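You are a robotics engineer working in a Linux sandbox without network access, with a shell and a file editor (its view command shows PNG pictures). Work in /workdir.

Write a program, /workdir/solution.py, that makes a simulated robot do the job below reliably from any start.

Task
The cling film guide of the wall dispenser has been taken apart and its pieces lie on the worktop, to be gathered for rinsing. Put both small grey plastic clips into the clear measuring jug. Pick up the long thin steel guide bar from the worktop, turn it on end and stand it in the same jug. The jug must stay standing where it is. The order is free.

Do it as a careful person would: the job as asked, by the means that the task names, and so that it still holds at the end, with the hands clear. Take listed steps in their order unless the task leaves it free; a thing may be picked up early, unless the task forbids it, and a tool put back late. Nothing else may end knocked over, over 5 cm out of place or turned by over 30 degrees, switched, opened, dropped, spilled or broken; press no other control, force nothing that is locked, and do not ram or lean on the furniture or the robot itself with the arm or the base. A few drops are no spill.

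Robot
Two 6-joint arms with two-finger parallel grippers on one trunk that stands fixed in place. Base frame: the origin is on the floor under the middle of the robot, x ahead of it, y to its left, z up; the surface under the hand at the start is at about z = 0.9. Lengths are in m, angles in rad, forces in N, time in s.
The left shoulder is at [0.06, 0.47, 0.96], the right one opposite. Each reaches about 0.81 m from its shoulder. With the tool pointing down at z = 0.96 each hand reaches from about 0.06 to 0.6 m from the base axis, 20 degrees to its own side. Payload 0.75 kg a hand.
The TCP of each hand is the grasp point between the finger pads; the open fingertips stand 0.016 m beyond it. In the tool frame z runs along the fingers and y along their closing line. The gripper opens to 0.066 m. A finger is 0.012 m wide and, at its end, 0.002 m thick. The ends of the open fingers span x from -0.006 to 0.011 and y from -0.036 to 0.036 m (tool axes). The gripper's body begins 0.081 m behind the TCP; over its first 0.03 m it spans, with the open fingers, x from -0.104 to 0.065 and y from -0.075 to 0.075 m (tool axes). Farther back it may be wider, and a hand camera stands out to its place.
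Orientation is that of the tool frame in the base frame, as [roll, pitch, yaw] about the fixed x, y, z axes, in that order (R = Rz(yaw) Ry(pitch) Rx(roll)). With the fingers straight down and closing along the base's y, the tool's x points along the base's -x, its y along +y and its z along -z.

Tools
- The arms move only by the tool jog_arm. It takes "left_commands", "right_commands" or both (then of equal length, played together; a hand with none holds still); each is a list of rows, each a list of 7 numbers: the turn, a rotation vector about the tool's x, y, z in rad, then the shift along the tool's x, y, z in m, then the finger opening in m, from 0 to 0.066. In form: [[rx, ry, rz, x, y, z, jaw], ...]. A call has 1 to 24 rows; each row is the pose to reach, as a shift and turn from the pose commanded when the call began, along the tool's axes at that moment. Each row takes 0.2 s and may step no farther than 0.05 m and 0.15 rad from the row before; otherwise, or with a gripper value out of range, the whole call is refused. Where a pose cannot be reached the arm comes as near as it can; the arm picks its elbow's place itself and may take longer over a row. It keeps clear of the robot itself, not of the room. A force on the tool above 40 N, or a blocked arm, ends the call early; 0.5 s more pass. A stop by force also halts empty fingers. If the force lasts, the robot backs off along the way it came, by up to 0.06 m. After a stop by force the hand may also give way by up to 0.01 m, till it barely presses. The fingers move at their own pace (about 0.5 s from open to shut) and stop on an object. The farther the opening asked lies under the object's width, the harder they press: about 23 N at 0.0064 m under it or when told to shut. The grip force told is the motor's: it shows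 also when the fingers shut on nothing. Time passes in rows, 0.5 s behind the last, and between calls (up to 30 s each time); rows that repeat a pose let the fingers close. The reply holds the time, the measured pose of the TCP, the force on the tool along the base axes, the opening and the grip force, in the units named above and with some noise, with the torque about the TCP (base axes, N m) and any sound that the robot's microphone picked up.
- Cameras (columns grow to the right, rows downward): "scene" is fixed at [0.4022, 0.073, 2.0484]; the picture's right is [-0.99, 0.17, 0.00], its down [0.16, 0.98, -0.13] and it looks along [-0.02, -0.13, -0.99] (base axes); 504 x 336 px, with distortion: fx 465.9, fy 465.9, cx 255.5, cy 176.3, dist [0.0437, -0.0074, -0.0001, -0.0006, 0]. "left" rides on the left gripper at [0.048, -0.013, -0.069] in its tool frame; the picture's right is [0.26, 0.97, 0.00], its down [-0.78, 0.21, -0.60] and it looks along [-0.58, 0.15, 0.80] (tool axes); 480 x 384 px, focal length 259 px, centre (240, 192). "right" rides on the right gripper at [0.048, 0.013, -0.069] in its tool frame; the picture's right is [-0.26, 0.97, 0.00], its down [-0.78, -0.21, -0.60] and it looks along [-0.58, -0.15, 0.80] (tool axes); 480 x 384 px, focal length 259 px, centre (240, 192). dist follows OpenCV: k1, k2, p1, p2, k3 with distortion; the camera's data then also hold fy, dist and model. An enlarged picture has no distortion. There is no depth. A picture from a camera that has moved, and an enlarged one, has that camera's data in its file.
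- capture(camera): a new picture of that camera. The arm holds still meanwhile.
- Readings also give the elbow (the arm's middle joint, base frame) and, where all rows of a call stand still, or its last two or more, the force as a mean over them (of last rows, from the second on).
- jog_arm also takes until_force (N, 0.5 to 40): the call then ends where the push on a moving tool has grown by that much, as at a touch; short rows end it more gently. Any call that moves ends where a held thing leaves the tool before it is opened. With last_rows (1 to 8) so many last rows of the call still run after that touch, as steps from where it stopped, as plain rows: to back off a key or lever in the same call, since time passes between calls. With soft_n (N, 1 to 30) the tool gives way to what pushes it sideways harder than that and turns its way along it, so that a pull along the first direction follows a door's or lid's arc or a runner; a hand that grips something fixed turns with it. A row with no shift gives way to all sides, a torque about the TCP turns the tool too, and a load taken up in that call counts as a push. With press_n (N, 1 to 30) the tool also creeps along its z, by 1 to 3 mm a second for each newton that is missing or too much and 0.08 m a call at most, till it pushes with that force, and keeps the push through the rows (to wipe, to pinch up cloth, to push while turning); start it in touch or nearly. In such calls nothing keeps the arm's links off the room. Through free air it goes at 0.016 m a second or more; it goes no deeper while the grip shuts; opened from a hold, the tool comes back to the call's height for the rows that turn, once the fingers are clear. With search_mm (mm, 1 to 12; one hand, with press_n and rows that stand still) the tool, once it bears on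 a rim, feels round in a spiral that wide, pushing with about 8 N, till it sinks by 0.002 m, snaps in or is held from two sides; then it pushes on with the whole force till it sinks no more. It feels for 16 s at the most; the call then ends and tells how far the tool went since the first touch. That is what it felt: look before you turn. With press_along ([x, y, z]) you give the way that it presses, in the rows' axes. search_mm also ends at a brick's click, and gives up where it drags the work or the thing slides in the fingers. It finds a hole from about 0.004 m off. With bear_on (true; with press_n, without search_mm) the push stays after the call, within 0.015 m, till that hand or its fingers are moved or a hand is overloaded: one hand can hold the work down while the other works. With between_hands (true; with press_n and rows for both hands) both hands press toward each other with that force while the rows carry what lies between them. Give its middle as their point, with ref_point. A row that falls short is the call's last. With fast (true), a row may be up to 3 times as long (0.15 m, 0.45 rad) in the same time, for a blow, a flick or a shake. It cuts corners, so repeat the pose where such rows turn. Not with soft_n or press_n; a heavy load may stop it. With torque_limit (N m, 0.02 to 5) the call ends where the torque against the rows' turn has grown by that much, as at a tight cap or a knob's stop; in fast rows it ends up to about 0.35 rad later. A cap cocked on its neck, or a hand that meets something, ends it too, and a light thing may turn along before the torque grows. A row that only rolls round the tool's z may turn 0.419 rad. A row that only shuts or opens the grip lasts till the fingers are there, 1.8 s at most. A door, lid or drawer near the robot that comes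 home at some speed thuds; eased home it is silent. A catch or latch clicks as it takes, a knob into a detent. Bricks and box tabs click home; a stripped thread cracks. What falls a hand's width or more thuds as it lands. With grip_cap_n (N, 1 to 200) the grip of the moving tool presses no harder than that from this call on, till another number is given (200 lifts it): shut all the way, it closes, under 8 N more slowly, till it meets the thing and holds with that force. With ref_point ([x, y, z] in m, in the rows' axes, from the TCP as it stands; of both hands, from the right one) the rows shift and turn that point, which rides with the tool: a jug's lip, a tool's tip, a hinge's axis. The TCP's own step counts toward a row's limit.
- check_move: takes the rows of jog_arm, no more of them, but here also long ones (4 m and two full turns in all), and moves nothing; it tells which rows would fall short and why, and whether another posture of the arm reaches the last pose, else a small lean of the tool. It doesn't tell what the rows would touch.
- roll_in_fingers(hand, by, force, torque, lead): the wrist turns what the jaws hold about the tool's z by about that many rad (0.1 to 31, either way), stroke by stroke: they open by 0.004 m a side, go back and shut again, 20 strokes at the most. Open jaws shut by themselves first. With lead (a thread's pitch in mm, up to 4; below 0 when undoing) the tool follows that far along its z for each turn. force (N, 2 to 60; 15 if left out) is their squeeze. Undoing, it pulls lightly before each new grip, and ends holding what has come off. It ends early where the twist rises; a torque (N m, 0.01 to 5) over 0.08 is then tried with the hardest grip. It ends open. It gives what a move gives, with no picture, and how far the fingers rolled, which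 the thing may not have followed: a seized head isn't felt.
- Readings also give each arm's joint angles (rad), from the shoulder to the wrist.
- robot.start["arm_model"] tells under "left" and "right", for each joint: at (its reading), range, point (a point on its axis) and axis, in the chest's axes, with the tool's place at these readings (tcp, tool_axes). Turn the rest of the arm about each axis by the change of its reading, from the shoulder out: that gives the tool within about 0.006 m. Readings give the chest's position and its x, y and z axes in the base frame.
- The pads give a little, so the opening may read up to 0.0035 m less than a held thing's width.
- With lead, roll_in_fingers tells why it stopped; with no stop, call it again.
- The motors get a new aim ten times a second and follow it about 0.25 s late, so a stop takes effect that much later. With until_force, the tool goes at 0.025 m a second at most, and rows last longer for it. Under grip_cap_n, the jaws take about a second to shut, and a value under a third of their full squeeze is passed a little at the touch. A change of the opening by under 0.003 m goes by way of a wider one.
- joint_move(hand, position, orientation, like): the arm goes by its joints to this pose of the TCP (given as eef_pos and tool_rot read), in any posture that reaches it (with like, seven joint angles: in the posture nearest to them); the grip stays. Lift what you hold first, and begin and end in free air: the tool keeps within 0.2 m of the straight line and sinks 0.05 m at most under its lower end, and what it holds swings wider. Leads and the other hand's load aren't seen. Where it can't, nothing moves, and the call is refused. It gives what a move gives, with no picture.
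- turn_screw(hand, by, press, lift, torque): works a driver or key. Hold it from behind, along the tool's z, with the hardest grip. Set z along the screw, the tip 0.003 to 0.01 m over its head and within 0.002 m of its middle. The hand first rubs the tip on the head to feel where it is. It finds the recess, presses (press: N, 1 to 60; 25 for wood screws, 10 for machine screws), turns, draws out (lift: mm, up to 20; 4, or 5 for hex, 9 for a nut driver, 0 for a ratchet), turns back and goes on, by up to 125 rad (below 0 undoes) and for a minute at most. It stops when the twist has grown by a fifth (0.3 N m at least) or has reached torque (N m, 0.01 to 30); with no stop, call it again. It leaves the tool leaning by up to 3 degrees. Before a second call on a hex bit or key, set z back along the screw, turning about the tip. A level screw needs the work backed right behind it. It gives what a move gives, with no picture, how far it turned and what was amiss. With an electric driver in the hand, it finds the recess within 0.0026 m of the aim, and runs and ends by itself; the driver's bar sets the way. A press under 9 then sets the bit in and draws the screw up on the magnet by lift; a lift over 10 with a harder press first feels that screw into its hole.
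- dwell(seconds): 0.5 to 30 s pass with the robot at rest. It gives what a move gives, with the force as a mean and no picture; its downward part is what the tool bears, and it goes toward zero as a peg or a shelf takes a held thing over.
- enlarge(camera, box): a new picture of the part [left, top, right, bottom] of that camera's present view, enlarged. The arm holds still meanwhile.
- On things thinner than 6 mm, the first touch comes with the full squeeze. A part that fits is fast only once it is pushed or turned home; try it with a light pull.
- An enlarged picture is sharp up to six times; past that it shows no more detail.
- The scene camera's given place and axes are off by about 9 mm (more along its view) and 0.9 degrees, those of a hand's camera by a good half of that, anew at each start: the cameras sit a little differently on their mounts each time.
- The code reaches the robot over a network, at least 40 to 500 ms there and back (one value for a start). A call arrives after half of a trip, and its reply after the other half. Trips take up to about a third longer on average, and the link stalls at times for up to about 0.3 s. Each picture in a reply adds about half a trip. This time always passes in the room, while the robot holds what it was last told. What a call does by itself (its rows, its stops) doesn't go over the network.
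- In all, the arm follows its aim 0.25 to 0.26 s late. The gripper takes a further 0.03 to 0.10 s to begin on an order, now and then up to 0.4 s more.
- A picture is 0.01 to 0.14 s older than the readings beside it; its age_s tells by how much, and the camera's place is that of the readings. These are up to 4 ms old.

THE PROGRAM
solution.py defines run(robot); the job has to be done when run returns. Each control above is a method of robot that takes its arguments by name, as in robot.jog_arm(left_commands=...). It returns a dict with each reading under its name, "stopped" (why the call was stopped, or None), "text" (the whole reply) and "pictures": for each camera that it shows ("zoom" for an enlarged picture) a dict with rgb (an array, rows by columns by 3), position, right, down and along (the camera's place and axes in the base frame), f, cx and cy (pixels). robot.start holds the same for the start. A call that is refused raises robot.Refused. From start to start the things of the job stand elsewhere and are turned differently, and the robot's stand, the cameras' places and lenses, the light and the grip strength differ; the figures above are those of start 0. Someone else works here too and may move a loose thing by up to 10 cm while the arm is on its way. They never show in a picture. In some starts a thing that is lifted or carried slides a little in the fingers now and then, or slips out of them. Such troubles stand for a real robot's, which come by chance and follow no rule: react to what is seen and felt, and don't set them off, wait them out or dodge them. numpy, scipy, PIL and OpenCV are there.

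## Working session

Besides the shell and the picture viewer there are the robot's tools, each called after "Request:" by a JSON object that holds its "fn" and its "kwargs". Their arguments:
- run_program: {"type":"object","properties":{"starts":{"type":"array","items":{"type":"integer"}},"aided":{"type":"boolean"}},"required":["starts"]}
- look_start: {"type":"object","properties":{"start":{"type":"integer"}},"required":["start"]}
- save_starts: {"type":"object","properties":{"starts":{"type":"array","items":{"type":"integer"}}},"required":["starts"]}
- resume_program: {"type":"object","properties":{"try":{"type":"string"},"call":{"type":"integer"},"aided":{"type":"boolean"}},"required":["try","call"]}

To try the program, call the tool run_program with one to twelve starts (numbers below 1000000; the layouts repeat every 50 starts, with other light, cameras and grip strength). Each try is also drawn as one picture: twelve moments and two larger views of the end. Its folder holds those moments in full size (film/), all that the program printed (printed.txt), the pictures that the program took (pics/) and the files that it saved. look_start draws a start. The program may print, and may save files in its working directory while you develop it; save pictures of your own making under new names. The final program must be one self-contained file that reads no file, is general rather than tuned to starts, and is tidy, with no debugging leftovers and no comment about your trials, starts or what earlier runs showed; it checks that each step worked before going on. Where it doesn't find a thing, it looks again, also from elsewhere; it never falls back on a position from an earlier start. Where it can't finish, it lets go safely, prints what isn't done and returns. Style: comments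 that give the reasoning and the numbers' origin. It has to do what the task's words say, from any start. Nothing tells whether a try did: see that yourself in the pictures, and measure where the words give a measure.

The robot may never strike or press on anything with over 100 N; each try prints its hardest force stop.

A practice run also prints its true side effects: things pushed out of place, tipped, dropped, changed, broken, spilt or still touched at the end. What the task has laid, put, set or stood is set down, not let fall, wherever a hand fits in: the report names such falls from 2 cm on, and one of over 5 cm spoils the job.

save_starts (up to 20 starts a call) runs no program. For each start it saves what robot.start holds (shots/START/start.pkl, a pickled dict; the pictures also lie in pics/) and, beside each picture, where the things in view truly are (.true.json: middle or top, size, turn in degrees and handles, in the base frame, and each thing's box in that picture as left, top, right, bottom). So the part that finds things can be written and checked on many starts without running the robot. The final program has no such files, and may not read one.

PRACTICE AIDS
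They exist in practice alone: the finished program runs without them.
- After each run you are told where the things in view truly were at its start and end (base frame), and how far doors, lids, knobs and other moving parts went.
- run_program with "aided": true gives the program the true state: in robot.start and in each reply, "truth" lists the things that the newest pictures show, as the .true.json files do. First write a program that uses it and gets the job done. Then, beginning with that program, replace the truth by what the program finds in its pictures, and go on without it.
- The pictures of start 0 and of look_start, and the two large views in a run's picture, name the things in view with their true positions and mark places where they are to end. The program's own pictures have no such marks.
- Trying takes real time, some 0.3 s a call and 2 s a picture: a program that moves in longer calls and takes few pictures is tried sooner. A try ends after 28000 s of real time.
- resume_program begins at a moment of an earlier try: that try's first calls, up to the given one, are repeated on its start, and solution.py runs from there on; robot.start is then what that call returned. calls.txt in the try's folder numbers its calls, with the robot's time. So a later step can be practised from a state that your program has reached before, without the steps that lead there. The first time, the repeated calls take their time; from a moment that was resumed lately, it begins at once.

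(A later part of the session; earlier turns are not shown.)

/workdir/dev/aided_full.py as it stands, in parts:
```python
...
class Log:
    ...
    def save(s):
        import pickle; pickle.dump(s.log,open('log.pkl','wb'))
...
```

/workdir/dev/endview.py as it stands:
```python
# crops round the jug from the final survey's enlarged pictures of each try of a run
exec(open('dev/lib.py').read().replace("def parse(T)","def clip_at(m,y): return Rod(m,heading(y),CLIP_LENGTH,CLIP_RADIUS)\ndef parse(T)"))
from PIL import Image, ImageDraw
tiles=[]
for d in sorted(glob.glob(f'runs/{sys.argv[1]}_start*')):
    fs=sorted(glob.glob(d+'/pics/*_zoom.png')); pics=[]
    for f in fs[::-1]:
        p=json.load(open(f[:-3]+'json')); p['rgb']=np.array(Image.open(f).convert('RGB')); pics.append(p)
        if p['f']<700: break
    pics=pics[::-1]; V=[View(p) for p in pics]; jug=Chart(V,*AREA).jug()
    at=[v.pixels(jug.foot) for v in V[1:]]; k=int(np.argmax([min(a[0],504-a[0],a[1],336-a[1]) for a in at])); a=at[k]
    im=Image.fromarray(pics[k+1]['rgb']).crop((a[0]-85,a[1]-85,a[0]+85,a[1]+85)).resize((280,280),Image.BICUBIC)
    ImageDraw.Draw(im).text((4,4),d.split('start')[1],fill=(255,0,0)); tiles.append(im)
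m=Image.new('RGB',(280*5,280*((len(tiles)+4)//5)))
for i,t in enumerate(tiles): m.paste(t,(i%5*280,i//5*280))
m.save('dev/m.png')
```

View /workdir/dev/m.png

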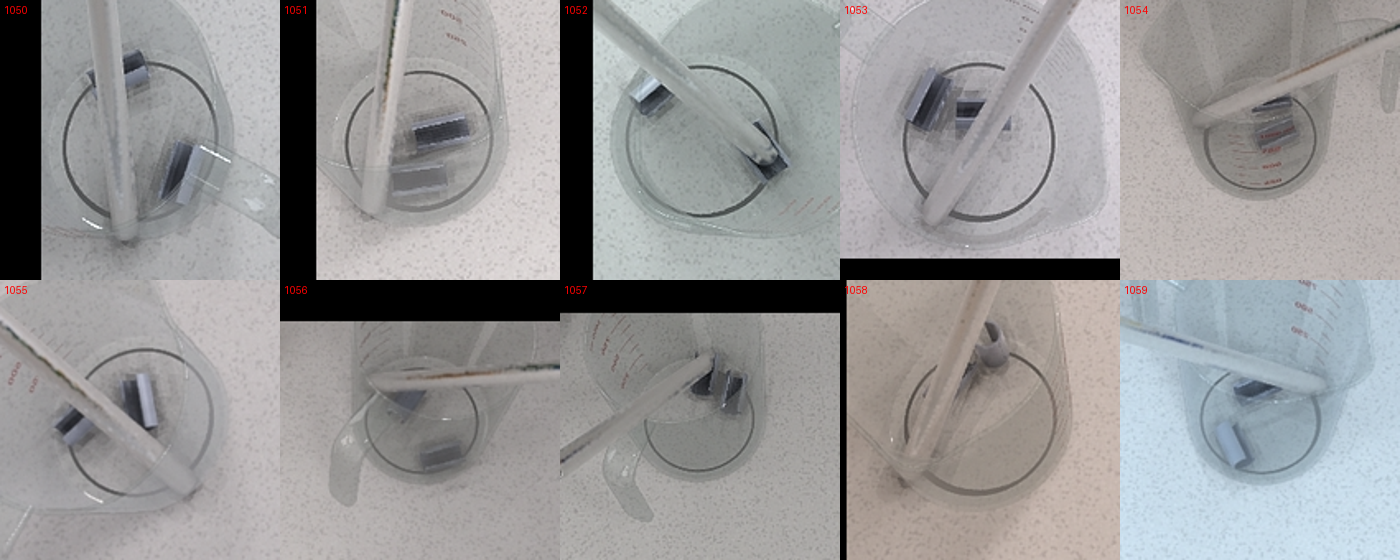

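Request:
{"fn": "run_program", "kwargs": {"starts": [1060,1061,1062,1063,1064,1065,1066,1067,1068,1069]}}

```text
start 1060: the program ran to its end; ended at 184 s after 128 calls; force stops 0; side effects: none; picture: runs/038_start1060/film.png
truly, at the start (base frame, m): film clip middle [0.315, 0.147, 0.907], turned 12.0 degrees; measuring jug middle [0.573, -0.105, 0.972], turned 78.0 degrees; film clip middle [0.446, -0.135, 0.907], turned 139.0 degrees; guide bar middle [0.374, -0.06, 0.907], turned -81.0 degrees; lid middle [0.59, 0.45, 0.959], turned -84.0 degrees; food box middle [0.59, 0.45, 0.93], turned -84.0 degrees; cherry tomato middle [0.594, -0.341, 0.922], turned -10.0 degrees; cherry tomato middle [0.61, -0.368, 0.922], turned -90.0 degrees; cereal bowl middle [0.61, -0.35, 0.934], turned -90.0 degrees; tomato middle [0.63, -0.56, 0.931], turned -90.0 degrees; film clip's sprung half middle [0.317, 0.138, 0.908], turned to -6.0 degrees (shut -6.0, open 28.0); side plate middle [0.62, -0.57, 0.91], turned -70.0 degrees; bread roll middle [0.59, 0.27, 0.923]; cherry tomato middle [0.626, -0.341, 0.922], turned -50.0 degrees; film clip's sprung half middle [0.453, -0.128, 0.908], turned to -6.0 degrees (shut -6.0, open 28.0)
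truly, at the end (base frame, m): measuring jug middle [0.571, -0.105, 0.972], turned 79.0 degrees; film clip middle [0.573, -0.137, 0.912], turned 70.0 degrees; guide bar middle [0.513, -0.131, 1.058], turned -169.0 degrees; lid middle [0.59, 0.45, 0.959], turned -84.0 degrees; food box middle [0.59, 0.45, 0.93], turned -84.0 degrees; cherry tomato middle [0.594, -0.341, 0.922], turned -10.0 degrees; cherry tomato middle [0.61, -0.368, 0.922], turned -90.0 degrees; cereal bowl middle [0.61, -0.35, 0.934], turned -90.0 degrees; tomato middle [0.63, -0.56, 0.931], turned -90.0 degrees; side plate middle [0.62, -0.57, 0.91], turned -70.0 degrees; bread roll middle [0.59, 0.27, 0.923]; cherry tomato middle [0.626, -0.341, 0.922], turned -50.0 degrees
truly, parts that move: film clip's sprung half turns from -6 (shut) to 28 (open) degrees: -6 at the start, -6 to -6 on the way, -6 at the end; film clip's sprung half turns from -6 (shut) to 28 (open) degrees: -6 at the start, -6 to -6 on the way, -6 at the end; film clip's sprung half turns from -6 (shut) to 28 (open) degrees: -6.1 at the start, -6.1 to -6.1 on the way, -6.1 at the end; film clip's sprung half turns from -6 (shut) to 28 (open) degrees: -6.1 at the start, -6.1 to -6.1 on the way, -6.1 at the end; film clip's sprung half turns from -6 (shut) to 28 (open) degrees: -6.1 at the start, -6.1 to -6.1 on the way, -6.1 at the end; film clip's sprung half turns from -6 (shut) to 28 (open) degrees: -6.1 at the start, -6.1 to -6.1 on the way, -6.1 at the end; film clip's sprung half turns from -6 (shut) to 28 (open) degrees: -6.1 at the start, -6.1 to -6.1 on the way, -6.1 at the end; film clip's sprung half turns from -6 (shut) to 28 (open) degrees: -6.1 at the start, -6.1 to -6.1 on the way, -6.1 at the end
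done: both clips and the bar are in the jug

start 1061: the program ran to its end; ended at 183 s after 132 calls; force stops 0; side effects: none; picture: runs/038_start1061/film.png
truly, at the start (base frame, m): film clip middle [0.275, 0.043, 0.907], turned -162.0 degrees; measuring jug middle [0.526, -0.041, 0.972], turned 17.0 degrees; film clip middle [0.283, -0.047, 0.907], turned -45.0 degrees; guide bar middle [0.365, -0.075, 0.907], turned -83.0 degrees; lid middle [0.59, 0.5, 0.959], turned -84.0 degrees; food box middle [0.59, 0.5, 0.93], turned -84.0 degrees; bread roll middle [0.59, 0.32, 0.923]; tomato middle [0.63, -0.51, 0.931], turned -90.0 degrees; side plate middle [0.62, -0.52, 0.91], turned -70.0 degrees; cherry tomato middle [0.594, -0.291, 0.922], turned -10.0 degrees; cherry tomato middle [0.61, -0.318, 0.922], turned -90.0 degrees; cereal bowl middle [0.61, -0.3, 0.934], turned -90.0 degrees; cherry tomato middle [0.626, -0.291, 0.922], turned -50.0 degrees
truly, at the end (base frame, m): film clip middle [0.488, -0.027, 0.908], turned -130.0 degrees; measuring jug middle [0.524, -0.041, 0.972], turned 17.0 degrees; film clip middle [0.516, -0.064, 0.91], turned -138.0 degrees; guide bar middle [0.448, -0.065, 1.053], turned -159.0 degrees; lid middle [0.59, 0.5, 0.959], turned -84.0 degrees; food box middle [0.59, 0.5, 0.93], turned -84.0 degrees; tomato middle [0.63, -0.51, 0.931], turned -90.0 degrees; bread roll middle [0.59, 0.32, 0.923]; side plate middle [0.62, -0.52, 0.91], turned -70.0 degrees; cherry tomato middle [0.594, -0.291, 0.922], turned -10.0 degrees; cherry tomato middle [0.61, -0.318, 0.922], turned -90.0 degrees; cereal bowl middle [0.61, -0.3, 0.934], turned -90.0 degrees; cherry tomato middle [0.626, -0.291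, 0.922], turned -50.0 degrees
truly, parts that move: film clip's sprung half turns from -6 (shut) to 28 (open) degrees: -6 at the start, -6.1 to -6 on the way, -6 at the end; film clip's sprung half turns from -6 (shut) to 28 (open) degrees: -6 at the start, -6.1 to -6 on the way, -6.1 at the end; film clip's sprung half turns from -6 (shut) to 28 (open) degrees: -6 at the start, -6 to -6 on the way, -6 at the end; film clip's sprung half turns from -6 (shut) to 28 (open) degrees: -6.1 at the start, -6.1 to -6.1 on the way, -6.1 at the end; film clip's sprung half turns from -6 (shut) to 28 (open) degrees: -6.1 at the start, -6.1 to -6.1 on the way, -6.1 at the end; film clip's sprung half turns from -6 (shut) to 28 (open) degrees: -6.1 at the start, -6.1 to -6.1 on the way, -6.1 at the end; film clip's sprung half turns from -6 (shut) to 28 (open) degrees: -6.1 at the start, -6.1 to -6.1 on the way, -6.1 at the end; film clip's sprung half turns from -6 (shut) to 28 (open) degrees: -6.1 at the start, -6.1 to -6.1 on the way, -6.1 at the end
done: both clips and the bar are in the jug

start 1062: the program ran to its end; ended at 181 s after 156 calls; force stops 0; side effects: none; picture: runs/038_start1062/film.png
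truly, at the start (base frame, m): film clip middle [0.243, 0.155, 0.907], turned -23.0 degrees; measuring jug middle [0.493, 0.02, 0.972], turned -155.0 degrees; film clip middle [0.397, -0.14, 0.907], turned 95.0 degrees; guide bar middle [0.36, -0.04, 0.907], turned -90.0 degrees; lid middle [0.59, 0.45, 0.959], turned -84.0 degrees; food box middle [0.59, 0.45, 0.93], turned -84.0 degrees; cherry tomato middle [0.594, -0.341, 0.922], turned -10.0 degrees; cherry tomato middle [0.61, -0.368, 0.922], turned -90.0 degrees; cereal bowl middle [0.61, -0.35, 0.934], turned -90.0 degrees; tomato middle [0.63, -0.56, 0.931], turned -90.0 degrees; film clip's sprung half middle [0.239, 0.146, 0.908], turned to -6.0 degrees (shut -6.0, open 28.0); side plate middle [0.62, -0.57, 0.91], turned -70.0 degrees; bread roll middle [0.59, 0.27, 0.923]; cherry tomato middle [0.626, -0.341, 0.922], turned -50.0 degrees; top left kitchen unit drawer middle [0.521, 0.445, 0.777], slid to 0.0 (shut 0.0, open 0.575)
truly, at the end (base frame, m): film clip middle [0.479, 0.041, 0.915], turned -29.0 degrees; measuring jug middle [0.493, 0.02, 0.972], turned -155.0 degrees; guide bar middle [0.474, -0.02, 1.059], turned -121.0 degrees; lid middle [0.59, 0.45, 0.959], turned -84.0 degrees; food box middle [0.59, 0.45, 0.93], turned -84.0 degrees; cherry tomato middle [0.594, -0.341, 0.922], turned -10.0 degrees; cherry tomato middle [0.61, -0.368, 0.922], turned -90.0 degrees; cereal bowl middle [0.61, -0.35, 0.934], turned -90.0 degrees; tomato middle [0.63, -0.56, 0.931], turned -90.0 degrees; side plate middle [0.62, -0.57, 0.91], turned -70.0 degrees; bread roll middle [0.59, 0.27, 0.923]; cherry tomato middle [0.626, -0.341, 0.922], turned -50.0 degrees; top left kitchen unit drawer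 middle [0.521, 0.445, 0.777], slid to 0.0 (shut 0.0, open 0.575)
truly, parts that move: film clip's sprung half turns from -6 (shut) to 28 (open) degrees: -6 at the start, -6.1 to -6 on the way, -6 at the end; top left kitchen unit drawer slides from 0 (shut) to 575 (open) mm: 0 at the start, 0 to 0 on the way, 0 at the end; film clip's sprung half turns from -6 (shut) to 28 (open) degrees: -6 at the start, -6 to -6 on the way, -6 at the end; film clip's sprung half turns from -6 (shut) to 28 (open) degrees: -6 at the start, -6.1 to -6 on the way, -6.1 at the end; top right kitchen unit drawer slides from 0 (shut) to 575 (open) mm: 0 at the start, 0 to 0 on the way, 0 at the end; film clip's sprung half turns from -6 (shut) to 28 (open) degrees: -6.1 at the start, -6.1 to -6.1 on the way, -6.1 at the end; film clip's sprung half turns from -6 (shut) to 28 (open) degrees: -6.1 at the start, -6.1 to -6.1 on the way, -6.1 at the end; film clip's sprung half turns from -6 (shut) to 28 (open) degrees: -6.1 at the start, -6.1 to -6.1 on the way, -6.1 at the end
done: both clips and the bar are in the jug

start 1063: the program ran to its end; ended at 207 s after 151 calls; force stops 0; side effects: none; picture: runs/038_start1063/film.png
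truly, at the start (base frame, m): film clip middle [0.303, 0.148, 0.907], turned 84.0 degrees; measuring jug middle [0.546, 0.036, 0.972], turned -53.0 degrees; guide bar middle [0.42, -0.113, 0.907], turned -91.0 degrees; lid middle [0.59, 0.45, 0.959], turned -84.0 degrees; food box middle [0.59, 0.45, 0.93], turned -84.0 degrees; cherry tomato middle [0.594, -0.341, 0.922], turned -10.0 degrees; cherry tomato middle [0.61, -0.368, 0.922], turned -90.0 degrees; cereal bowl middle [0.61, -0.35, 0.934], turned -90.0 degrees; tomato middle [0.63, -0.56, 0.931], turned -90.0 degrees; film clip's sprung half middle [0.312, 0.147, 0.908], turned to -6.0 degrees (shut -6.0, open 28.0); side plate middle [0.62, -0.57, 0.91], turned -70.0 degrees; cherry tomato middle [0.626, -0.341, 0.922], turned -50.0 degrees; bread roll middle [0.59, 0.27, 0.923]; top left kitchen unit drawer middle [0.521, 0.445, 0.777], slid to 0.0 (shut 0.0, open 0.575); film clip's sprung half middle [0.306, -0.1, 0.908], turned to -6.0 degrees (shut -6.0, open 28.0)
truly, at the end (base frame, m): film clip middle [0.53, 0.052, 0.912], turned 76.0 degrees; measuring jug middle [0.545, 0.035, 0.972], turned -53.0 degrees; guide bar middle [0.507, -0.003, 1.058], turned -121.0 degrees; lid middle [0.59, 0.45, 0.959], turned -84.0 degrees; food box middle [0.59, 0.45, 0.93], turned -84.0 degrees; cherry tomato middle [0.594, -0.341, 0.922], turned -10.0 degrees; cherry tomato middle [0.61, -0.368, 0.922], turned -90.0 degrees; cereal bowl middle [0.61, -0.35, 0.934], turned -90.0 degrees; tomato middle [0.63, -0.56, 0.931], turned -90.0 degrees; side plate middle [0.62, -0.57, 0.91], turned -70.0 degrees; bread roll middle [0.59, 0.27, 0.923]; cherry tomato middle [0.626, -0.341, 0.922], turned -50.0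 degrees; top left kitchen unit drawer middle [0.521, 0.445, 0.777], slid to 0.0 (shut 0.0, open 0.575)
truly, parts that move: film clip's sprung half turns from -6 (shut) to 28 (open) degrees: -6 at the start, -6 to -6 on the way, -6 at the end; top left kitchen unit drawer slides from 0 (shut) to 575 (open) mm: 0 at the start, 0 to 0 on the way, 0 at the end; film clip's sprung half turns from -6 (shut) to 28 (open) degrees: -6 at the start, -6 to -6 on the way, -6 at the end; top right kitchen unit drawer slides from 0 (shut) to 575 (open) mm: 0 at the start, 0 to 0 on the way, 0 at the end; film clip's sprung half turns from -6 (shut) to 28 (open) degrees: -6.1 at the start, -6.1 to -6.1 on the way, -6.1 at the end; film clip's sprung half turns from -6 (shut) to 28 (open) degrees: -6.1 at the start, -6.1 to -6.1 on the way, -6.1 at the end; film clip's sprung half turns from -6 (shut) to 28 (open) degrees: -6.1 at the start, -6.1 to -6.1 on the way, -6.1 at the end; film clip's sprung half turns from -6 (shut) to 28 (open) degrees: -6.1 at the start, -6.1 to -6.1 on the way, -6.1 at the end
done: both clips and the bar are in the jug

start 1064: the program ran to its end; ended at 220 s after 151 calls; force stops 0; side effects: none; picture: runs/038_start1064/film.png
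truly, at the start (base frame, m): film clip middle [0.268, -0.03, 0.907], turned -151.0 degrees; measuring jug middle [0.546, -0.057, 0.972], turned -153.0 degrees; film clip middle [0.242, -0.232, 0.907], turned -62.0 degrees; guide bar middle [0.317, -0.113, 0.907], turned 93.0 degrees; lid middle [0.59, 0.45, 0.959], turned -84.0 degrees; food box middle [0.59, 0.45, 0.93], turned -84.0 degrees; cherry tomato middle [0.594, -0.341, 0.922], turned -10.0 degrees; cherry tomato middle [0.61, -0.368, 0.922], turned -90.0 degrees; cereal bowl middle [0.61, -0.35, 0.934], turned -90.0 degrees; tomato middle [0.63, -0.56, 0.931], turned -90.0 degrees; side plate middle [0.62, -0.57, 0.91], turned -70.0 degrees; bread roll middle [0.59, 0.27, 0.923]; cherry tomato middle [0.626, -0.341, 0.922], turned -50.0 degrees
truly, at the end (base frame, m): film clip middle [0.584, -0.058, 0.912], turned -84.0 degrees; measuring jug middle [0.546, -0.057, 0.972], turned -153.0 degrees; film clip middle [0.549, -0.066, 0.91], turned -125.0 degrees; guide bar middle [0.502, -0.055, 1.059], turned 13.0 degrees; lid middle [0.59, 0.45, 0.959], turned -84.0 degrees; food box middle [0.59, 0.45, 0.93], turned -84.0 degrees; cherry tomato middle [0.594, -0.341, 0.922], turned -10.0 degrees; cherry tomato middle [0.61, -0.368, 0.922], turned -90.0 degrees; cereal bowl middle [0.61, -0.35, 0.934], turned -90.0 degrees; tomato middle [0.63, -0.56, 0.931], turned -90.0 degrees; side plate middle [0.62, -0.57, 0.91], turned -70.0 degrees; bread roll middle [0.59, 0.27, 0.923]; cherry tomato middle [0.626, -0.341, 0.922], turned -50.0 degrees
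truly, parts that move: film clip's sprung half turns from -6 (shut) to 28 (open) degrees: -6 at the start, -6.1 to -6 on the way, -6 at the end; top right kitchen unit drawer slides from 0 (shut) to 575 (open) mm: 0 at the start, 0 to 0 on the way, 0 at the end; second right kitchen unit drawer slides from 0 (shut) to 575 (open) mm: 0 at the start, 0 to 0 on the way, 0 at the end; film clip's sprung half turns from -6 (shut) to 28 (open) degrees: -6 at the start, -6 to -6 on the way, -6 at the end; film clip's sprung half turns from -6 (shut) to 28 (open) degrees: -6 at the start, -6 to -6 on the way, -6 at the end; film clip's sprung half turns from -6 (shut) to 28 (open) degrees: -6 at the start, -6 to -6 on the way, -6 at the end; film clip's sprung half turns from -6 (shut) to 28 (open) degrees: -6.1 at the start, -6.1 to -6.1 on the way, -6.1 at the end; film clip's sprung half turns from -6 (shut) to 28 (open) degrees: -6.1 at the start, -6.1 to -6.1 on the way, -6.1 at the end
done: both clips and the bar are in the jug

start 1065: the program ran to its end; ended at 235 s after 176 calls; force stops 0; side effects: none; picture: runs/038_start1065/film.png
truly, at the start (base frame, m): film clip middle [0.32, -0.055, 0.907], turned -98.0 degrees; measuring jug middle [0.557, -0.105, 0.972], turned 6.0 degrees; film clip middle [0.262, -0.081, 0.907], turned 122.0 degrees; guide bar middle [0.388, -0.007, 0.907], turned -88.0 degrees; lid middle [0.59, 0.45, 0.959], turned -84.0 degrees; food box middle [0.59, 0.45, 0.93], turned -84.0 degrees; cherry tomato middle [0.594, -0.341, 0.922], turned -10.0 degrees; cherry tomato middle [0.61, -0.368, 0.922], turned -90.0 degrees; cereal bowl middle [0.61, -0.35, 0.934], turned -90.0 degrees; tomato middle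 [0.63, -0.56, 0.931], turned -90.0 degrees; side plate middle [0.62, -0.57, 0.91], turned -70.0 degrees; cherry tomato middle [0.626, -0.341, 0.922], turned -50.0 degrees; bread roll middle [0.59, 0.27, 0.923]
truly, at the end (base frame, m): measuring jug middle [0.555, -0.105, 0.972], turned 6.0 degrees; guide bar middle [0.481, -0.122, 1.055], turned -163.0 degrees; lid middle [0.59, 0.45, 0.959], turned -84.0 degrees; food box middle [0.59, 0.45, 0.93], turned -84.0 degrees; cherry tomato middle [0.594, -0.341, 0.922], turned -10.0 degrees; cherry tomato middle [0.61, -0.368, 0.922], turned -90.0 degrees; cereal bowl middle [0.61, -0.35, 0.934], turned -90.0 degrees; tomato middle [0.63, -0.56, 0.931], turned -90.0 degrees; side plate middle [0.62, -0.57, 0.91], turned -70.0 degrees; bread roll middle [0.59, 0.27, 0.923]; cherry tomato middle [0.626, -0.341, 0.922], turned -50.0 degrees
truly, parts that move: film clip's sprung half turns from -6 (shut) to 28 (open) degrees: -6 at the start, -6 to -6 on the way, -6 at the end; film clip's sprung half turns from -6 (shut) to 28 (open) degrees: -6 at the start, -6 to -6 on the way, -6 at the end; film clip's sprung half turns from -6 (shut) to 28 (open) degrees: -6.1 at the start, -6.1 to -6.1 on the way, -6.1 at the end; film clip's sprung half turns from -6 (shut) to 28 (open) degrees: -6.1 at the start, -6.1 to -6.1 on the way, -6.1 at the end; film clip's sprung half turns from -6 (shut) to 28 (open) degrees: -6.1 at the start, -6.1 to -6.1 on the way, -6.1 at the end; film clip's sprung half turns from -6 (shut) to 28 (open) degrees: -6.1 at the start, -6.1 to -6.1 on the way, -6.1 at the end; film clip's sprung half turns from -6 (shut) to 28 (open) degrees: -6.1 at the start, -6.1 to -6.1 on the way, -6.1 at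 the end; dispenser lid turns from 0 (shut) to 102 (open) degrees: 101.7 at the start, 101.7 to 101.7 on the way, 101.7 at the end
setback: the hand and the scene camera disagree about a clip's place
done: both clips and the bar are in the jug

start 1066: the program ran to its end; ended at 366 s after 283 calls; force stops 0; side effects: none; picture: runs/038_start1066/film.png
truly, at the start (base frame, m): film clip middle [0.26, -0.039, 0.907], turned 76.0 degrees; measuring jug middle [0.535, -0.058, 0.972], turned 111.0 degrees; film clip middle [0.424, -0.16, 0.907], turned 127.0 degrees; guide bar middle [0.347, -0.12, 0.907], turned -91.0 degrees; lid middle [0.59, 0.45, 0.959], turned -84.0 degrees; food box middle [0.59, 0.45, 0.93], turned -84.0 degrees; film clip's sprung half middle [0.432, -0.154, 0.908], turned to -6.0 degrees (shut -6.0, open 28.0); film clip's sprung half middle [0.269, -0.041, 0.908], turned to -6.0 degrees (shut -6.0, open 28.0); bread roll middle [0.59, 0.27, 0.923]
truly, at the end (base frame, m): measuring jug middle [0.547, -0.054, 0.972], turned 110.0 degrees; guide bar middle [0.497, -0.083, 1.058], turned -164.0 degrees; lid middle [0.59, 0.45, 0.959], turned -84.0 degrees; food box middle [0.59, 0.45, 0.93], turned -84.0 degrees; cherry tomato middle [0.594, -0.341, 0.922], turned -10.0 degrees; cherry tomato middle [0.61, -0.369, 0.922], turned -90.0 degrees; cereal bowl middle [0.61, -0.35, 0.934], turned -90.0 degrees; tomato middle [0.63, -0.56, 0.931], turned -90.0 degrees; bread roll middle [0.59, 0.27, 0.923]; side plate middle [0.62, -0.57, 0.91], turned -70.0 degrees; cherry tomato middle [0.626, -0.341, 0.922], turned -50.0 degrees
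truly, parts that move: film clip's sprung half turns from -6 (shut) to 28 (open) degrees: -6 at the start, -6 to -6 on the way, -6 at the end; film clip's sprung half turns from -6 (shut) to 28 (open) degrees: -6 at the start, -6 to -6 on the way, -6 at the end; film clip's sprung half turns from -6 (shut) to 28 (open) degrees: -6 at the start, -6 to -6 on the way, -6 at the end; top right kitchen unit drawer slides from 0 (shut) to 575 (open) mm: 0 at the start, 0 to 0 on the way, 0 at the end; top left kitchen unit drawer slides from 0 (shut) to 575 (open) mm: 0 at the start, 0 to 0 on the way, 0 at the end; film clip's sprung half turns from -6 (shut) to 28 (open) degrees: -6.1 at the start, -6.1 to -6.1 on the way, -6.1 at the end; film clip's sprung half turns from -6 (shut) to 28 (open) degrees: -6.1 at the start, -6.1 to -6.1 on the way, -6.1 at the end; film clip's sprung half turns from -6 (shut) to 28 (open) degrees: -6.1 at the start, -6.1 to -6.1 on the way, -6.1 at the end
setback: the right hand does not find the thing where it lay
setback: the right hand does not find the thing where it lay
setback: the right hand does not find the thing where it lay
setback: the right hand does not find the thing where it lay
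setback: the right hand closed on nothing
done: both clips and the bar are in the jug

start 1067: the program ran to its end; ended at 209 s after 151 calls; force stops 0; side effects: none; picture: runs/038_start1067/film.png
truly, at the start (base frame, m): film clip middle [0.26, 0.203, 0.907], turned 152.0 degrees; measuring jug middle [0.561, 0.184, 0.972], turned 107.0 degrees; film clip middle [0.319, -0.07, 0.907], turned -104.0 degrees; guide bar middle [0.349, 0.219, 0.907], turned 91.0 degrees; film clip's sprung half middle [0.264, 0.211, 0.908], turned to -6.0 degrees (shut -6.0, open 28.0); tomato middle [0.63, -0.36, 0.931], turned -90.0 degrees; side plate middle [0.62, -0.37, 0.91], turned -70.0 degrees; kitchen scale tare button middle [0.521, -0.73, 0.919], slid to -0.0 (shut 0.0, open 0.002); mug middle [0.685, -0.52, 0.947], turned 10.0 degrees; kitchen scale middle [0.61, -0.68, 0.909], turned -93.0 degrees
truly, at the end (base frame, m): measuring jug middle [0.561, 0.184, 0.972], turned 107.0 degrees; film clip middle [0.58, 0.149, 0.913], turned 113.0 degrees; guide bar middle [0.508, 0.177, 1.058], turned 173.0 degrees; bread roll middle [0.59, 0.47, 0.923]; lid middle [0.59, 0.65, 0.959], turned -84.0 degrees; food box middle [0.59, 0.65, 0.93], turned -84.0 degrees; tomato middle [0.63, -0.36, 0.931], turned -90.0 degrees; side plate middle [0.62, -0.37, 0.91], turned -70.0 degrees; kitchen scale tare button middle [0.521, -0.73, 0.919], slid to -0.0 (shut 0.0, open 0.002); mug middle [0.685, -0.52, 0.947], turned 10.0 degrees
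truly, parts that move: film clip's sprung half turns from -6 (shut) to 28 (open) degrees: -6 at the start, -6 to -6 on the way, -6 at the end; kitchen scale tare button slides from 0 (shut) to 2 (open) mm: -0 at the start, -0 to -0 on the way, -0 at the end; film clip's sprung half turns from -6 (shut) to 28 (open) degrees: -6 at the start, -6 to -6 on the way, -6 at the end; film clip's sprung half turns from -6 (shut) to 28 (open) degrees: -6 at the start, -6 to -6 on the way, -6 at the end; top right kitchen unit drawer slides from 0 (shut) to 575 (open) mm: 0 at the start, 0 to 0 on the way, 0 at the end; second right kitchen unit drawer slides from 0 (shut) to 575 (open) mm: 0 at the start, 0 to 0 on the way, 0 at the end; film clip's sprung half turns from -6 (shut) to 28 (open) degrees: -6.1 at the start, -6.1 to -6.1 on the way, -6.1 at the end; film clip's sprung half turns from -6 (shut) to 28 (open) degrees: -6.1 at the start, -6.1 to -6.1 on the way, -6.1 at the end
done: both clips and the bar are in the jug

start 1068: the program ran to its end; ended at 202 s after 133 calls; force stops 0; side effects: none; picture: runs/038_start1068/film.png
truly, at the start (base frame, m): film clip middle [0.272, -0.041, 0.907], turned -152.0 degrees; measuring jug middle [0.516, -0.032, 0.972], turned -105.0 degrees; guide bar middle [0.365, -0.019, 0.907], turned 81.0 degrees; lid middle [0.59, 0.5, 0.959], turned -84.0 degrees; food box middle [0.59, 0.5, 0.93], turned -84.0 degrees; bread roll middle [0.59, 0.32, 0.923]; tomato middle [0.63, -0.51, 0.931], turned -90.0 degrees; side plate middle [0.62, -0.52, 0.91], turned -70.0 degrees; cherry tomato middle [0.594, -0.291, 0.922], turned -10.0 degrees; cherry tomato middle [0.61, -0.318, 0.922], turned -90.0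 degrees; cereal bowl middle [0.61, -0.3, 0.934], turned -90.0 degrees; cherry tomato middle [0.626, -0.291, 0.922], turned -50.0 degrees
truly, at the end (base frame, m): film clip middle [0.512, -0.015, 0.91], turned -122.0 degrees; measuring jug middle [0.517, -0.032, 0.972], turned -105.0 degrees; film clip middle [0.528, -0.04, 0.912], turned 62.0 degrees; guide bar middle [0.47, -0.045, 1.058], turned 25.0 degrees; lid middle [0.59, 0.5, 0.959], turned -84.0 degrees; food box middle [0.59, 0.5, 0.93], turned -84.0 degrees; tomato middle [0.63, -0.51, 0.931], turned -90.0 degrees; bread roll middle [0.59, 0.32, 0.923]; side plate middle [0.62, -0.52, 0.91], turned -70.0 degrees; cherry tomato middle [0.594, -0.291, 0.922], turned -10.0 degrees; cherry tomato middle [0.61, -0.318, 0.922], turned -90.0 degrees; cereal bowl middle [0.61, -0.3, 0.934], turned -90.0 degrees; cherry tomato middle [0.626, -0.291, 0.922], turned -50.0 degrees
truly, parts that move: film clip's sprung half turns from -6 (shut) to 28 (open) degrees: -6 at the start, -6 to -6 on the way, -6 at the end; film clip's sprung half turns from -6 (shut) to 28 (open) degrees: -6 at the start, -6 to -6 on the way, -6 at the end; top right kitchen unit drawer slides from 0 (shut) to 575 (open) mm: 0 at the start, 0 to 0 on the way, 0 at the end; film clip's sprung half turns from -6 (shut) to 28 (open) degrees: -6.1 at the start, -6.1 to -6.1 on the way, -6.1 at the end; film clip's sprung half turns from -6 (shut) to 28 (open) degrees: -6.1 at the start, -6.1 to -6.1 on the way, -6.1 at the end; film clip's sprung half turns from -6 (shut) to 28 (open) degrees: -6.1 at the start, -6.1 to -6.1 on the way, -6.1 at the end; film clip's sprung half turns from -6 (shut) to 28 (open) degrees: -6.1 at the start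, -6.1 to -6.1 on the way, -6.1 at the end; film clip's sprung half turns from -6 (shut) to 28 (open) degrees: -6.1 at the start, -6.1 to -6.1 on the way, -6.1 at the end
done: both clips and the bar are in the jug

start 1069: the program ran to its end; ended at 218 s after 188 calls; force stops 0; side effects: none; picture: runs/038_start1069/film.png
truly, at the start (base frame, m): film clip middle [0.39, 0.138, 0.907], turned -62.0 degrees; measuring jug middle [0.556, -0.001, 0.972], turned -172.0 degrees; film clip middle [0.298, -0.012, 0.907], turned -107.0 degrees; guide bar middle [0.383, -0.073, 0.907], turned 100.0 degrees; lid middle [0.59, 0.45, 0.959], turned -84.0 degrees; food box middle [0.59, 0.45, 0.93], turned -84.0 degrees; cherry tomato middle [0.594, -0.341, 0.922], turned -10.0 degrees; cherry tomato middle [0.61, -0.368, 0.922], turned -90.0 degrees; cereal bowl middle [0.61, -0.35, 0.934], turned -90.0 degrees; tomato middle [0.63, -0.56, 0.931], turned -90.0 degrees; side plate middle [0.62, -0.57, 0.91], turned -70.0 degrees; cherry tomato middle [0.626, -0.341, 0.922], turned -50.0 degrees; bread roll middle [0.59, 0.27, 0.923]; film clip's sprung half middle [0.382, 0.134, 0.908], turned to -6.0 degrees (shut -6.0, open 28.0); top left kitchen unit drawer middle [0.521, 0.445, 0.777], slid to 0.0 (shut 0.0, open 0.575)
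truly, at the end (base frame, m): measuring jug middle [0.556, -0.001, 0.972], turned -172.0 degrees; film clip middle [0.576, 0.03, 0.912], turned -20.0 degrees; guide bar middle [0.514, 0.005, 1.058], turned 172.0 degrees; lid middle [0.59, 0.45, 0.959], turned -84.0 degrees; food box middle [0.59, 0.45, 0.93], turned -84.0 degrees; cherry tomato middle [0.594, -0.341, 0.922], turned -10.0 degrees; cherry tomato middle [0.61, -0.368, 0.922], turned -90.0 degrees; cereal bowl middle [0.61, -0.35, 0.934], turned -90.0 degrees; tomato middle [0.63, -0.56, 0.931], turned -90.0 degrees; side plate middle [0.62, -0.57, 0.91], turned -70.0 degrees; cherry tomato middle [0.626, -0.341, 0.922], turned -50.0 degrees; bread roll middle [0.59, 0.27, 0.923]
truly, parts that move: film clip's sprung half turns from -6 (shut) to 28 (open) degrees: -6 at the start, -6 to -6 on the way, -6 at the end; top left kitchen unit drawer slides from 0 (shut) to 575 (open) mm: 0 at the start, 0 to 0 on the way, 0 at the end; film clip's sprung half turns from -6 (shut) to 28 (open) degrees: -6 at the start, -6 to -6 on the way, -6 at the end; film clip's sprung half turns from -6 (shut) to 28 (open) degrees: -6 at the start, -6 to -6 on the way, -6 at the end; top right kitchen unit drawer slides from 0 (shut) to 575 (open) mm: 0 at the start, 0 to 0 on the way, 0 at the end; film clip's sprung half turns from -6 (shut) to 28 (open) degrees: -6 at the start, -6 to -6 on the way, -6 at the end; film clip's sprung half turns from -6 (shut) to 28 (open) degrees: -6 at the start, -6 to -6 on the way, -6 at the end; second right kitchen unit drawer slides from 0 (shut) to 575 (open) mm: 0 at the start, 0 to 0 on the way, 0 at the end
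setback: the right hand does not find the thing where it lay
done: both clips and the bar are in the jug
```

```bash
cd /workdir && python dev/endview.py 038; ls runs/038_start1066/pics | wc -l; ls runs/038_start1066; awk '{print substr($0,1,110)}' runs/038_start1066/calls.txt | grep -v "enlarge" | head -150
```

```text
304
calls.txt
film
film.png
pics
printed.txt
solution.py
1 2.7 s jog_arm
10 14.2 s jog_arm
11 14.4 s capture
12 15.6 s jog_arm
13 16.5 s jog_arm
14 17.4 s jog_arm
15 18.2 s jog_arm
16 19.1 s jog_arm
17 19.3 s capture
18 21.6 s jog_arm
19 23.9 s jog_arm
20 26.2 s jog_arm
21 26.5 s capture
22 27.5 s jog_arm
23 29.0 s jog_arm
24 31.4 s jog_arm
25 32.3 s jog_arm
31 38.2 s jog_arm
32 39.1 s jog_arm
33 40.0 s jog_arm
39 43.9 s jog_arm
40 44.7 s jog_arm
41 45.6 s jog_arm
47 49.2 s jog_arm
48 50.9 s jog_arm
49 51.9 s jog_arm
50 56.0 s jog_arm
51 57.8 s jog_arm
60 69.1 s jog_arm
61 69.2 s capture
62 70.4 s jog_arm
63 71.3 s jog_arm
64 71.6 s capture
65 74.8 s jog_arm
66 79.9 s jog_arm
67 81.4 s jog_arm
76 92.2 s jog_arm
77 92.3 s capture
78 94.0 s jog_arm
79 95.0 s jog_arm
80 95.1 s capture
81 97.7 s jog_arm
82 100.0 s jog_arm
83 102.2 s jog_arm
84 102.4 s capture
85 105.7 s jog_arm
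86 109.2 s jog_arm
87 110.6 s jog_arm
96 127.7 s jog_arm
97 127.9 s capture
98 129.1 s jog_arm
99 130.0 s jog_arm
100 130.1 s capture
101 132.5 s jog_arm
102 134.8 s jog_arm
103 137.1 s jog_arm
104 137.2 s capture
105 140.4 s jog_arm
106 144.0 s jog_arm
107 145.5 s jog_arm
116 160.2 s jog_arm
117 160.4 s capture
118 161.7 s jog_arm
119 162.6 s jog_arm
120 162.8 s capture
121 165.2 s jog_arm
122 167.5 s jog_arm
123 169.7 s jog_arm
124 169.9 s capture
125 173.1 s jog_arm
126 176.6 s jog_arm
127 178.1 s jog_arm
136 192.6 s jog_arm
137 192.7 s capture
138 194.0 s jog_arm
139 195.1 s jog_arm
140 196.0 s jog_arm
141 196.8 s jog_arm
142 197.7 s jog_arm
143 197.9 s capture
144 198.9 s jog_arm
145 199.8 s jog_arm
146 200.0 s capture
147 202.3 s jog_arm
148 204.6 s jog_arm
149 206.9 s jog_arm
150 209.2 s jog_arm
151 209.3 s capture
152 210.3 s jog_arm
153 211.8 s jog_arm
154 213.3 s jog_arm
155 216.3 s jog_arm
156 220.0 s jog_arm
157 221.5 s jog_arm
166 233.6 s jog_arm
167 234.5 s jog_arm
168 234.6 s capture
169 235.8 s jog_arm
170 236.8 s jog_arm
171 236.9 s capture
172 239.3 s jog_arm
173 241.5 s jog_arm
174 243.8 s jog_arm
175 246.1 s jog_arm
176 246.3 s capture
177 247.3 s jog_arm
178 248.9 s jog_arm
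179 251.2 s jog_arm
180 252.2 s jog_arm
186 260.2 s jog_arm
187 263.0 s jog_arm
188 263.9 s jog_arm
194 266.9 s jog_arm
195 267.8 s jog_arm
196 268.7 s jog_arm
197 269.6 s jog_arm
203 273.0 s jog_arm
204 274.1 s jog_arm
205 275.0 s jog_arm
206 275.8 s jog_arm
207 280.1 s jog_arm
208 281.6 s jog_arm
217 291.4 s jog_arm
218 291.6 s capture
219 293.4 s jog_arm
220 294.3 s jog_arm
221 294.4 s capture
222 297.1 s jog_arm
223 299.4 s jog_arm
224 301.6 s jog_arm
225 303.9 s jog_arm
226 306.2 s jog_arm
227 306.4 s capture
231 308.9 s jog_arm
232 310.4 s jog_arm
233 312.7 s jog_arm
234 313.6 s jog_arm
240 321.4 s jog_arm
241 323.0 s jog_arm
242 323.9 s jog_arm
243 324.8 s jog_arm
249 328.2 s jog_arm
250 329.1 s jog_arm
251 329.9 s jog_arm
252 330.8 s jog_arm
258 334.4 s jog_arm
264 338.6 s jog_arm
265 340.2 s jog_arm
266 341.9 s jog_arm
267 342.8 s jog_arm
```

View /workdir/dev/m.png

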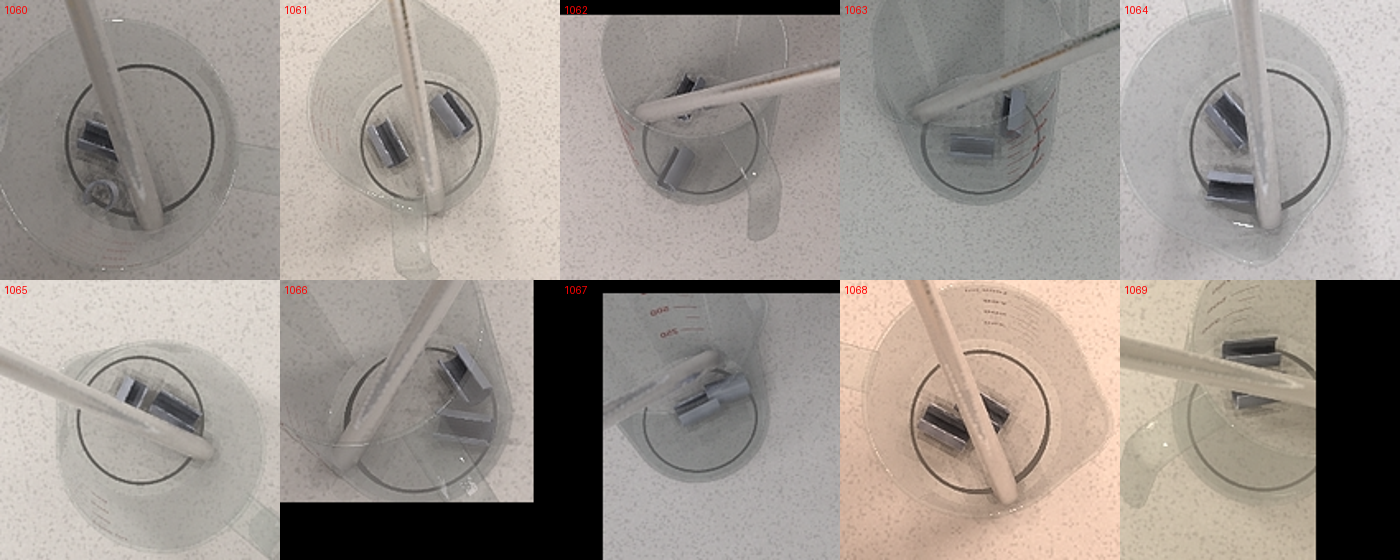

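View /workdir/runs/038_start1066/film.png

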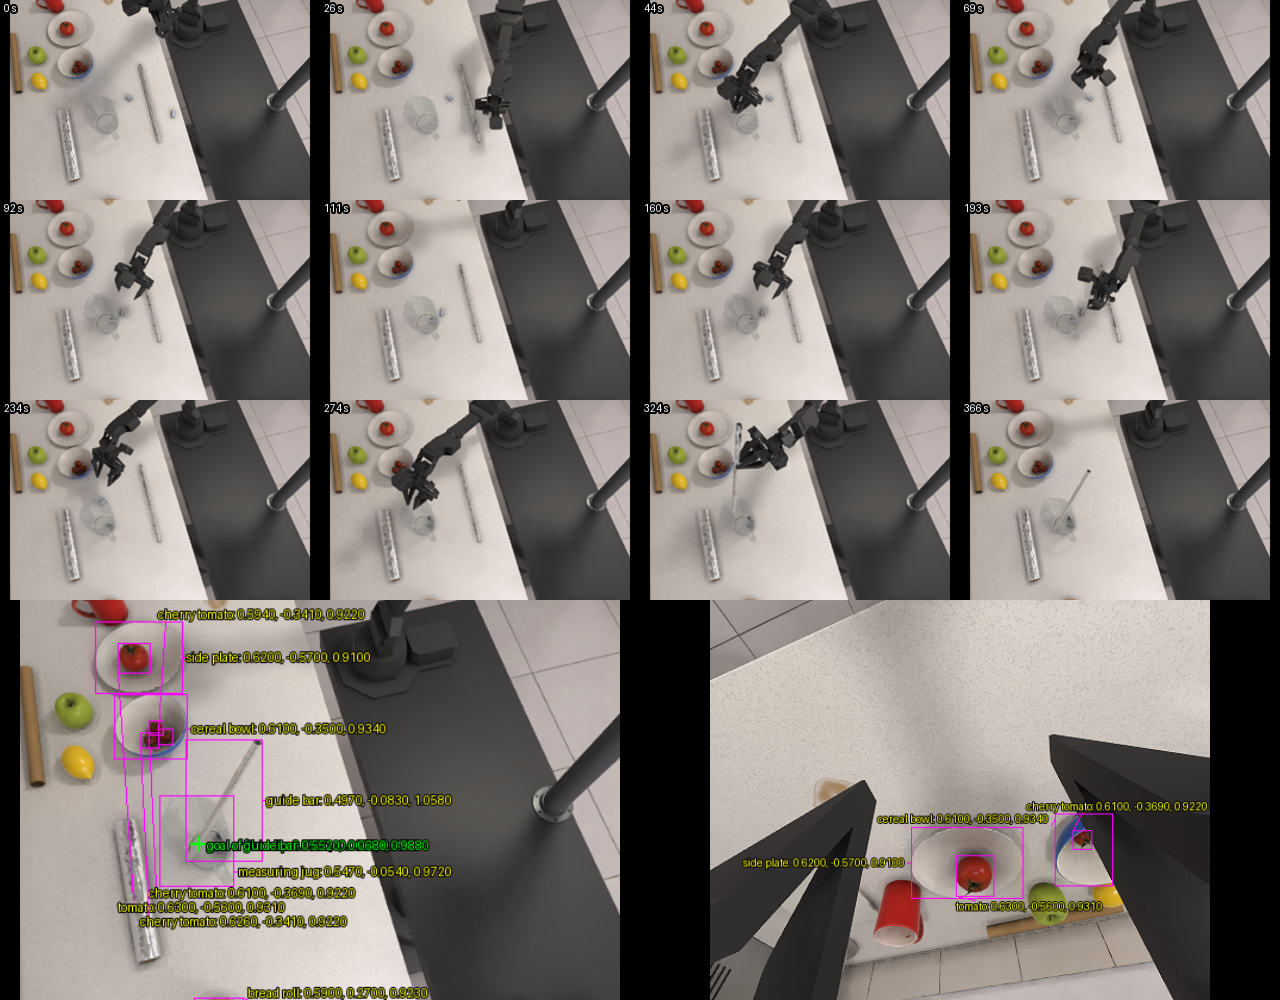

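```bash
cd /workdir && ls runs/038_start1066/pics | grep -v zoom | grep png | tr '\n' ' '; cat dev/b1.py | head -50
```

```text
000_left.png 000_right.png 000_scene.png 012_right.png 018_right.png 024_right.png 070_right.png 073_right.png 089_right.png 092_right.png 097_right.png 113_right.png 116_right.png 121_right.png 136_right.png 139_right.png 144_right.png 159_right.png 165_right.png 168_right.png 174_right.png 193_right.png 196_right.png 202_right.png 247_right.png 250_right.png 256_right.png exec(open('dev/lib.py').read().replace("def parse(T)","def clip_at(m,y): return Rod(m,heading(y),CLIP_LENGTH,CLIP_RADIUS)\ndef parse(T)"))
from PIL import Image, ImageDraw
def load(f):
    p=json.load(open(f[:-3]+'json')); p['rgb']=np.array(Image.open(f).convert('RGB')); return p
def surveys(d):
    fs=sorted(glob.glob(d+'/pics/*_zoom.png')); groups=[]
    for f in fs:
        if json.load(open(f[:-3]+'json'))['f']<700: groups.append([])
        if groups: groups[-1].append(f)
    return [g for g in groups if len(g)>=6]
def ends(ch,bar):
    along = (ch.streaks() * np.exp(-2j * bearing(bar.axis))).real
    patch = np.array([bar.axis * a + np.cross(UP, bar.axis) * b for a, b in product(np.arange(-10, 11) * MM, np.arange(-8, 9) * MM)])
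    out=[]
    for way in (-bar.axis, bar.axis):
        inside, past = (bar.middle + way * (BAR_LENGTH / 2 + o) + patch for o in (-0.016, 0.016))
        out.append((round(ch.read(ch.open, np.vstack([inside, past])).mean(),2),round(ch.read(along, inside).mean(),2),round(ch.read(along, past).mean(),2)))
    return [tuple(map(float,o)) for o in out]
def cands(ch,n=3):
    allowed=np.zeros(ch.seen.shape,bool); allowed[:int((0.75 - ch.corner[0]) / MM)] = True; out=[]
    for _ in range(n):
        s,m,y=ch.band(np.arange(0, 180, 1.5) * DEG, BAR_LENGTH, 2.0, 2, allowed); b=bar_at(m,y); out.append((s,b))
        allowed &= ~grown(ch.covered(b.points()), 20)
    return out
if __name__=='__main__':
    G=surveys('runs/032_start1043')
    for k in (0,3,4):
        ch=Chart([View(load(f)) for f in G[k]],*AREA)
        for s,b in cands(ch): print(k,round(s,2),mm(b.middle)[:2],round(bearing(b.axis)/DEG),ends(ch,b))
    g=(200+ch.shade*200).clip(0,255); st=(ch.streaks()*np.exp(-2j*np.pi/2)).real
    im=np.vstack([g[:420][::-1,::-1],(128+127*st[:420])[::-1,::-1]]).astype('u1'); Image.fromarray(im).save('dev/m.png')
```

```bash
cd /workdir && python - <<'E'
from PIL import Image, ImageDraw
ns=[70,73,89,92,97,116,121,139,144,168,174,193]
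W=Image.new('RGB',(4*400,3*320))
for i,n in enumerate(ns):
    im=Image.open(f'runs/038_start1066/pics/{n:03d}_right.png').convert('RGB').resize((400,320)); ImageDraw.Draw(im).text((3,3),str(n),fill=(255,0,0)); W.paste(im,(i%4*400,i//4*320))
W.save('dev/m.png')
E
```

```text
(no output)
```

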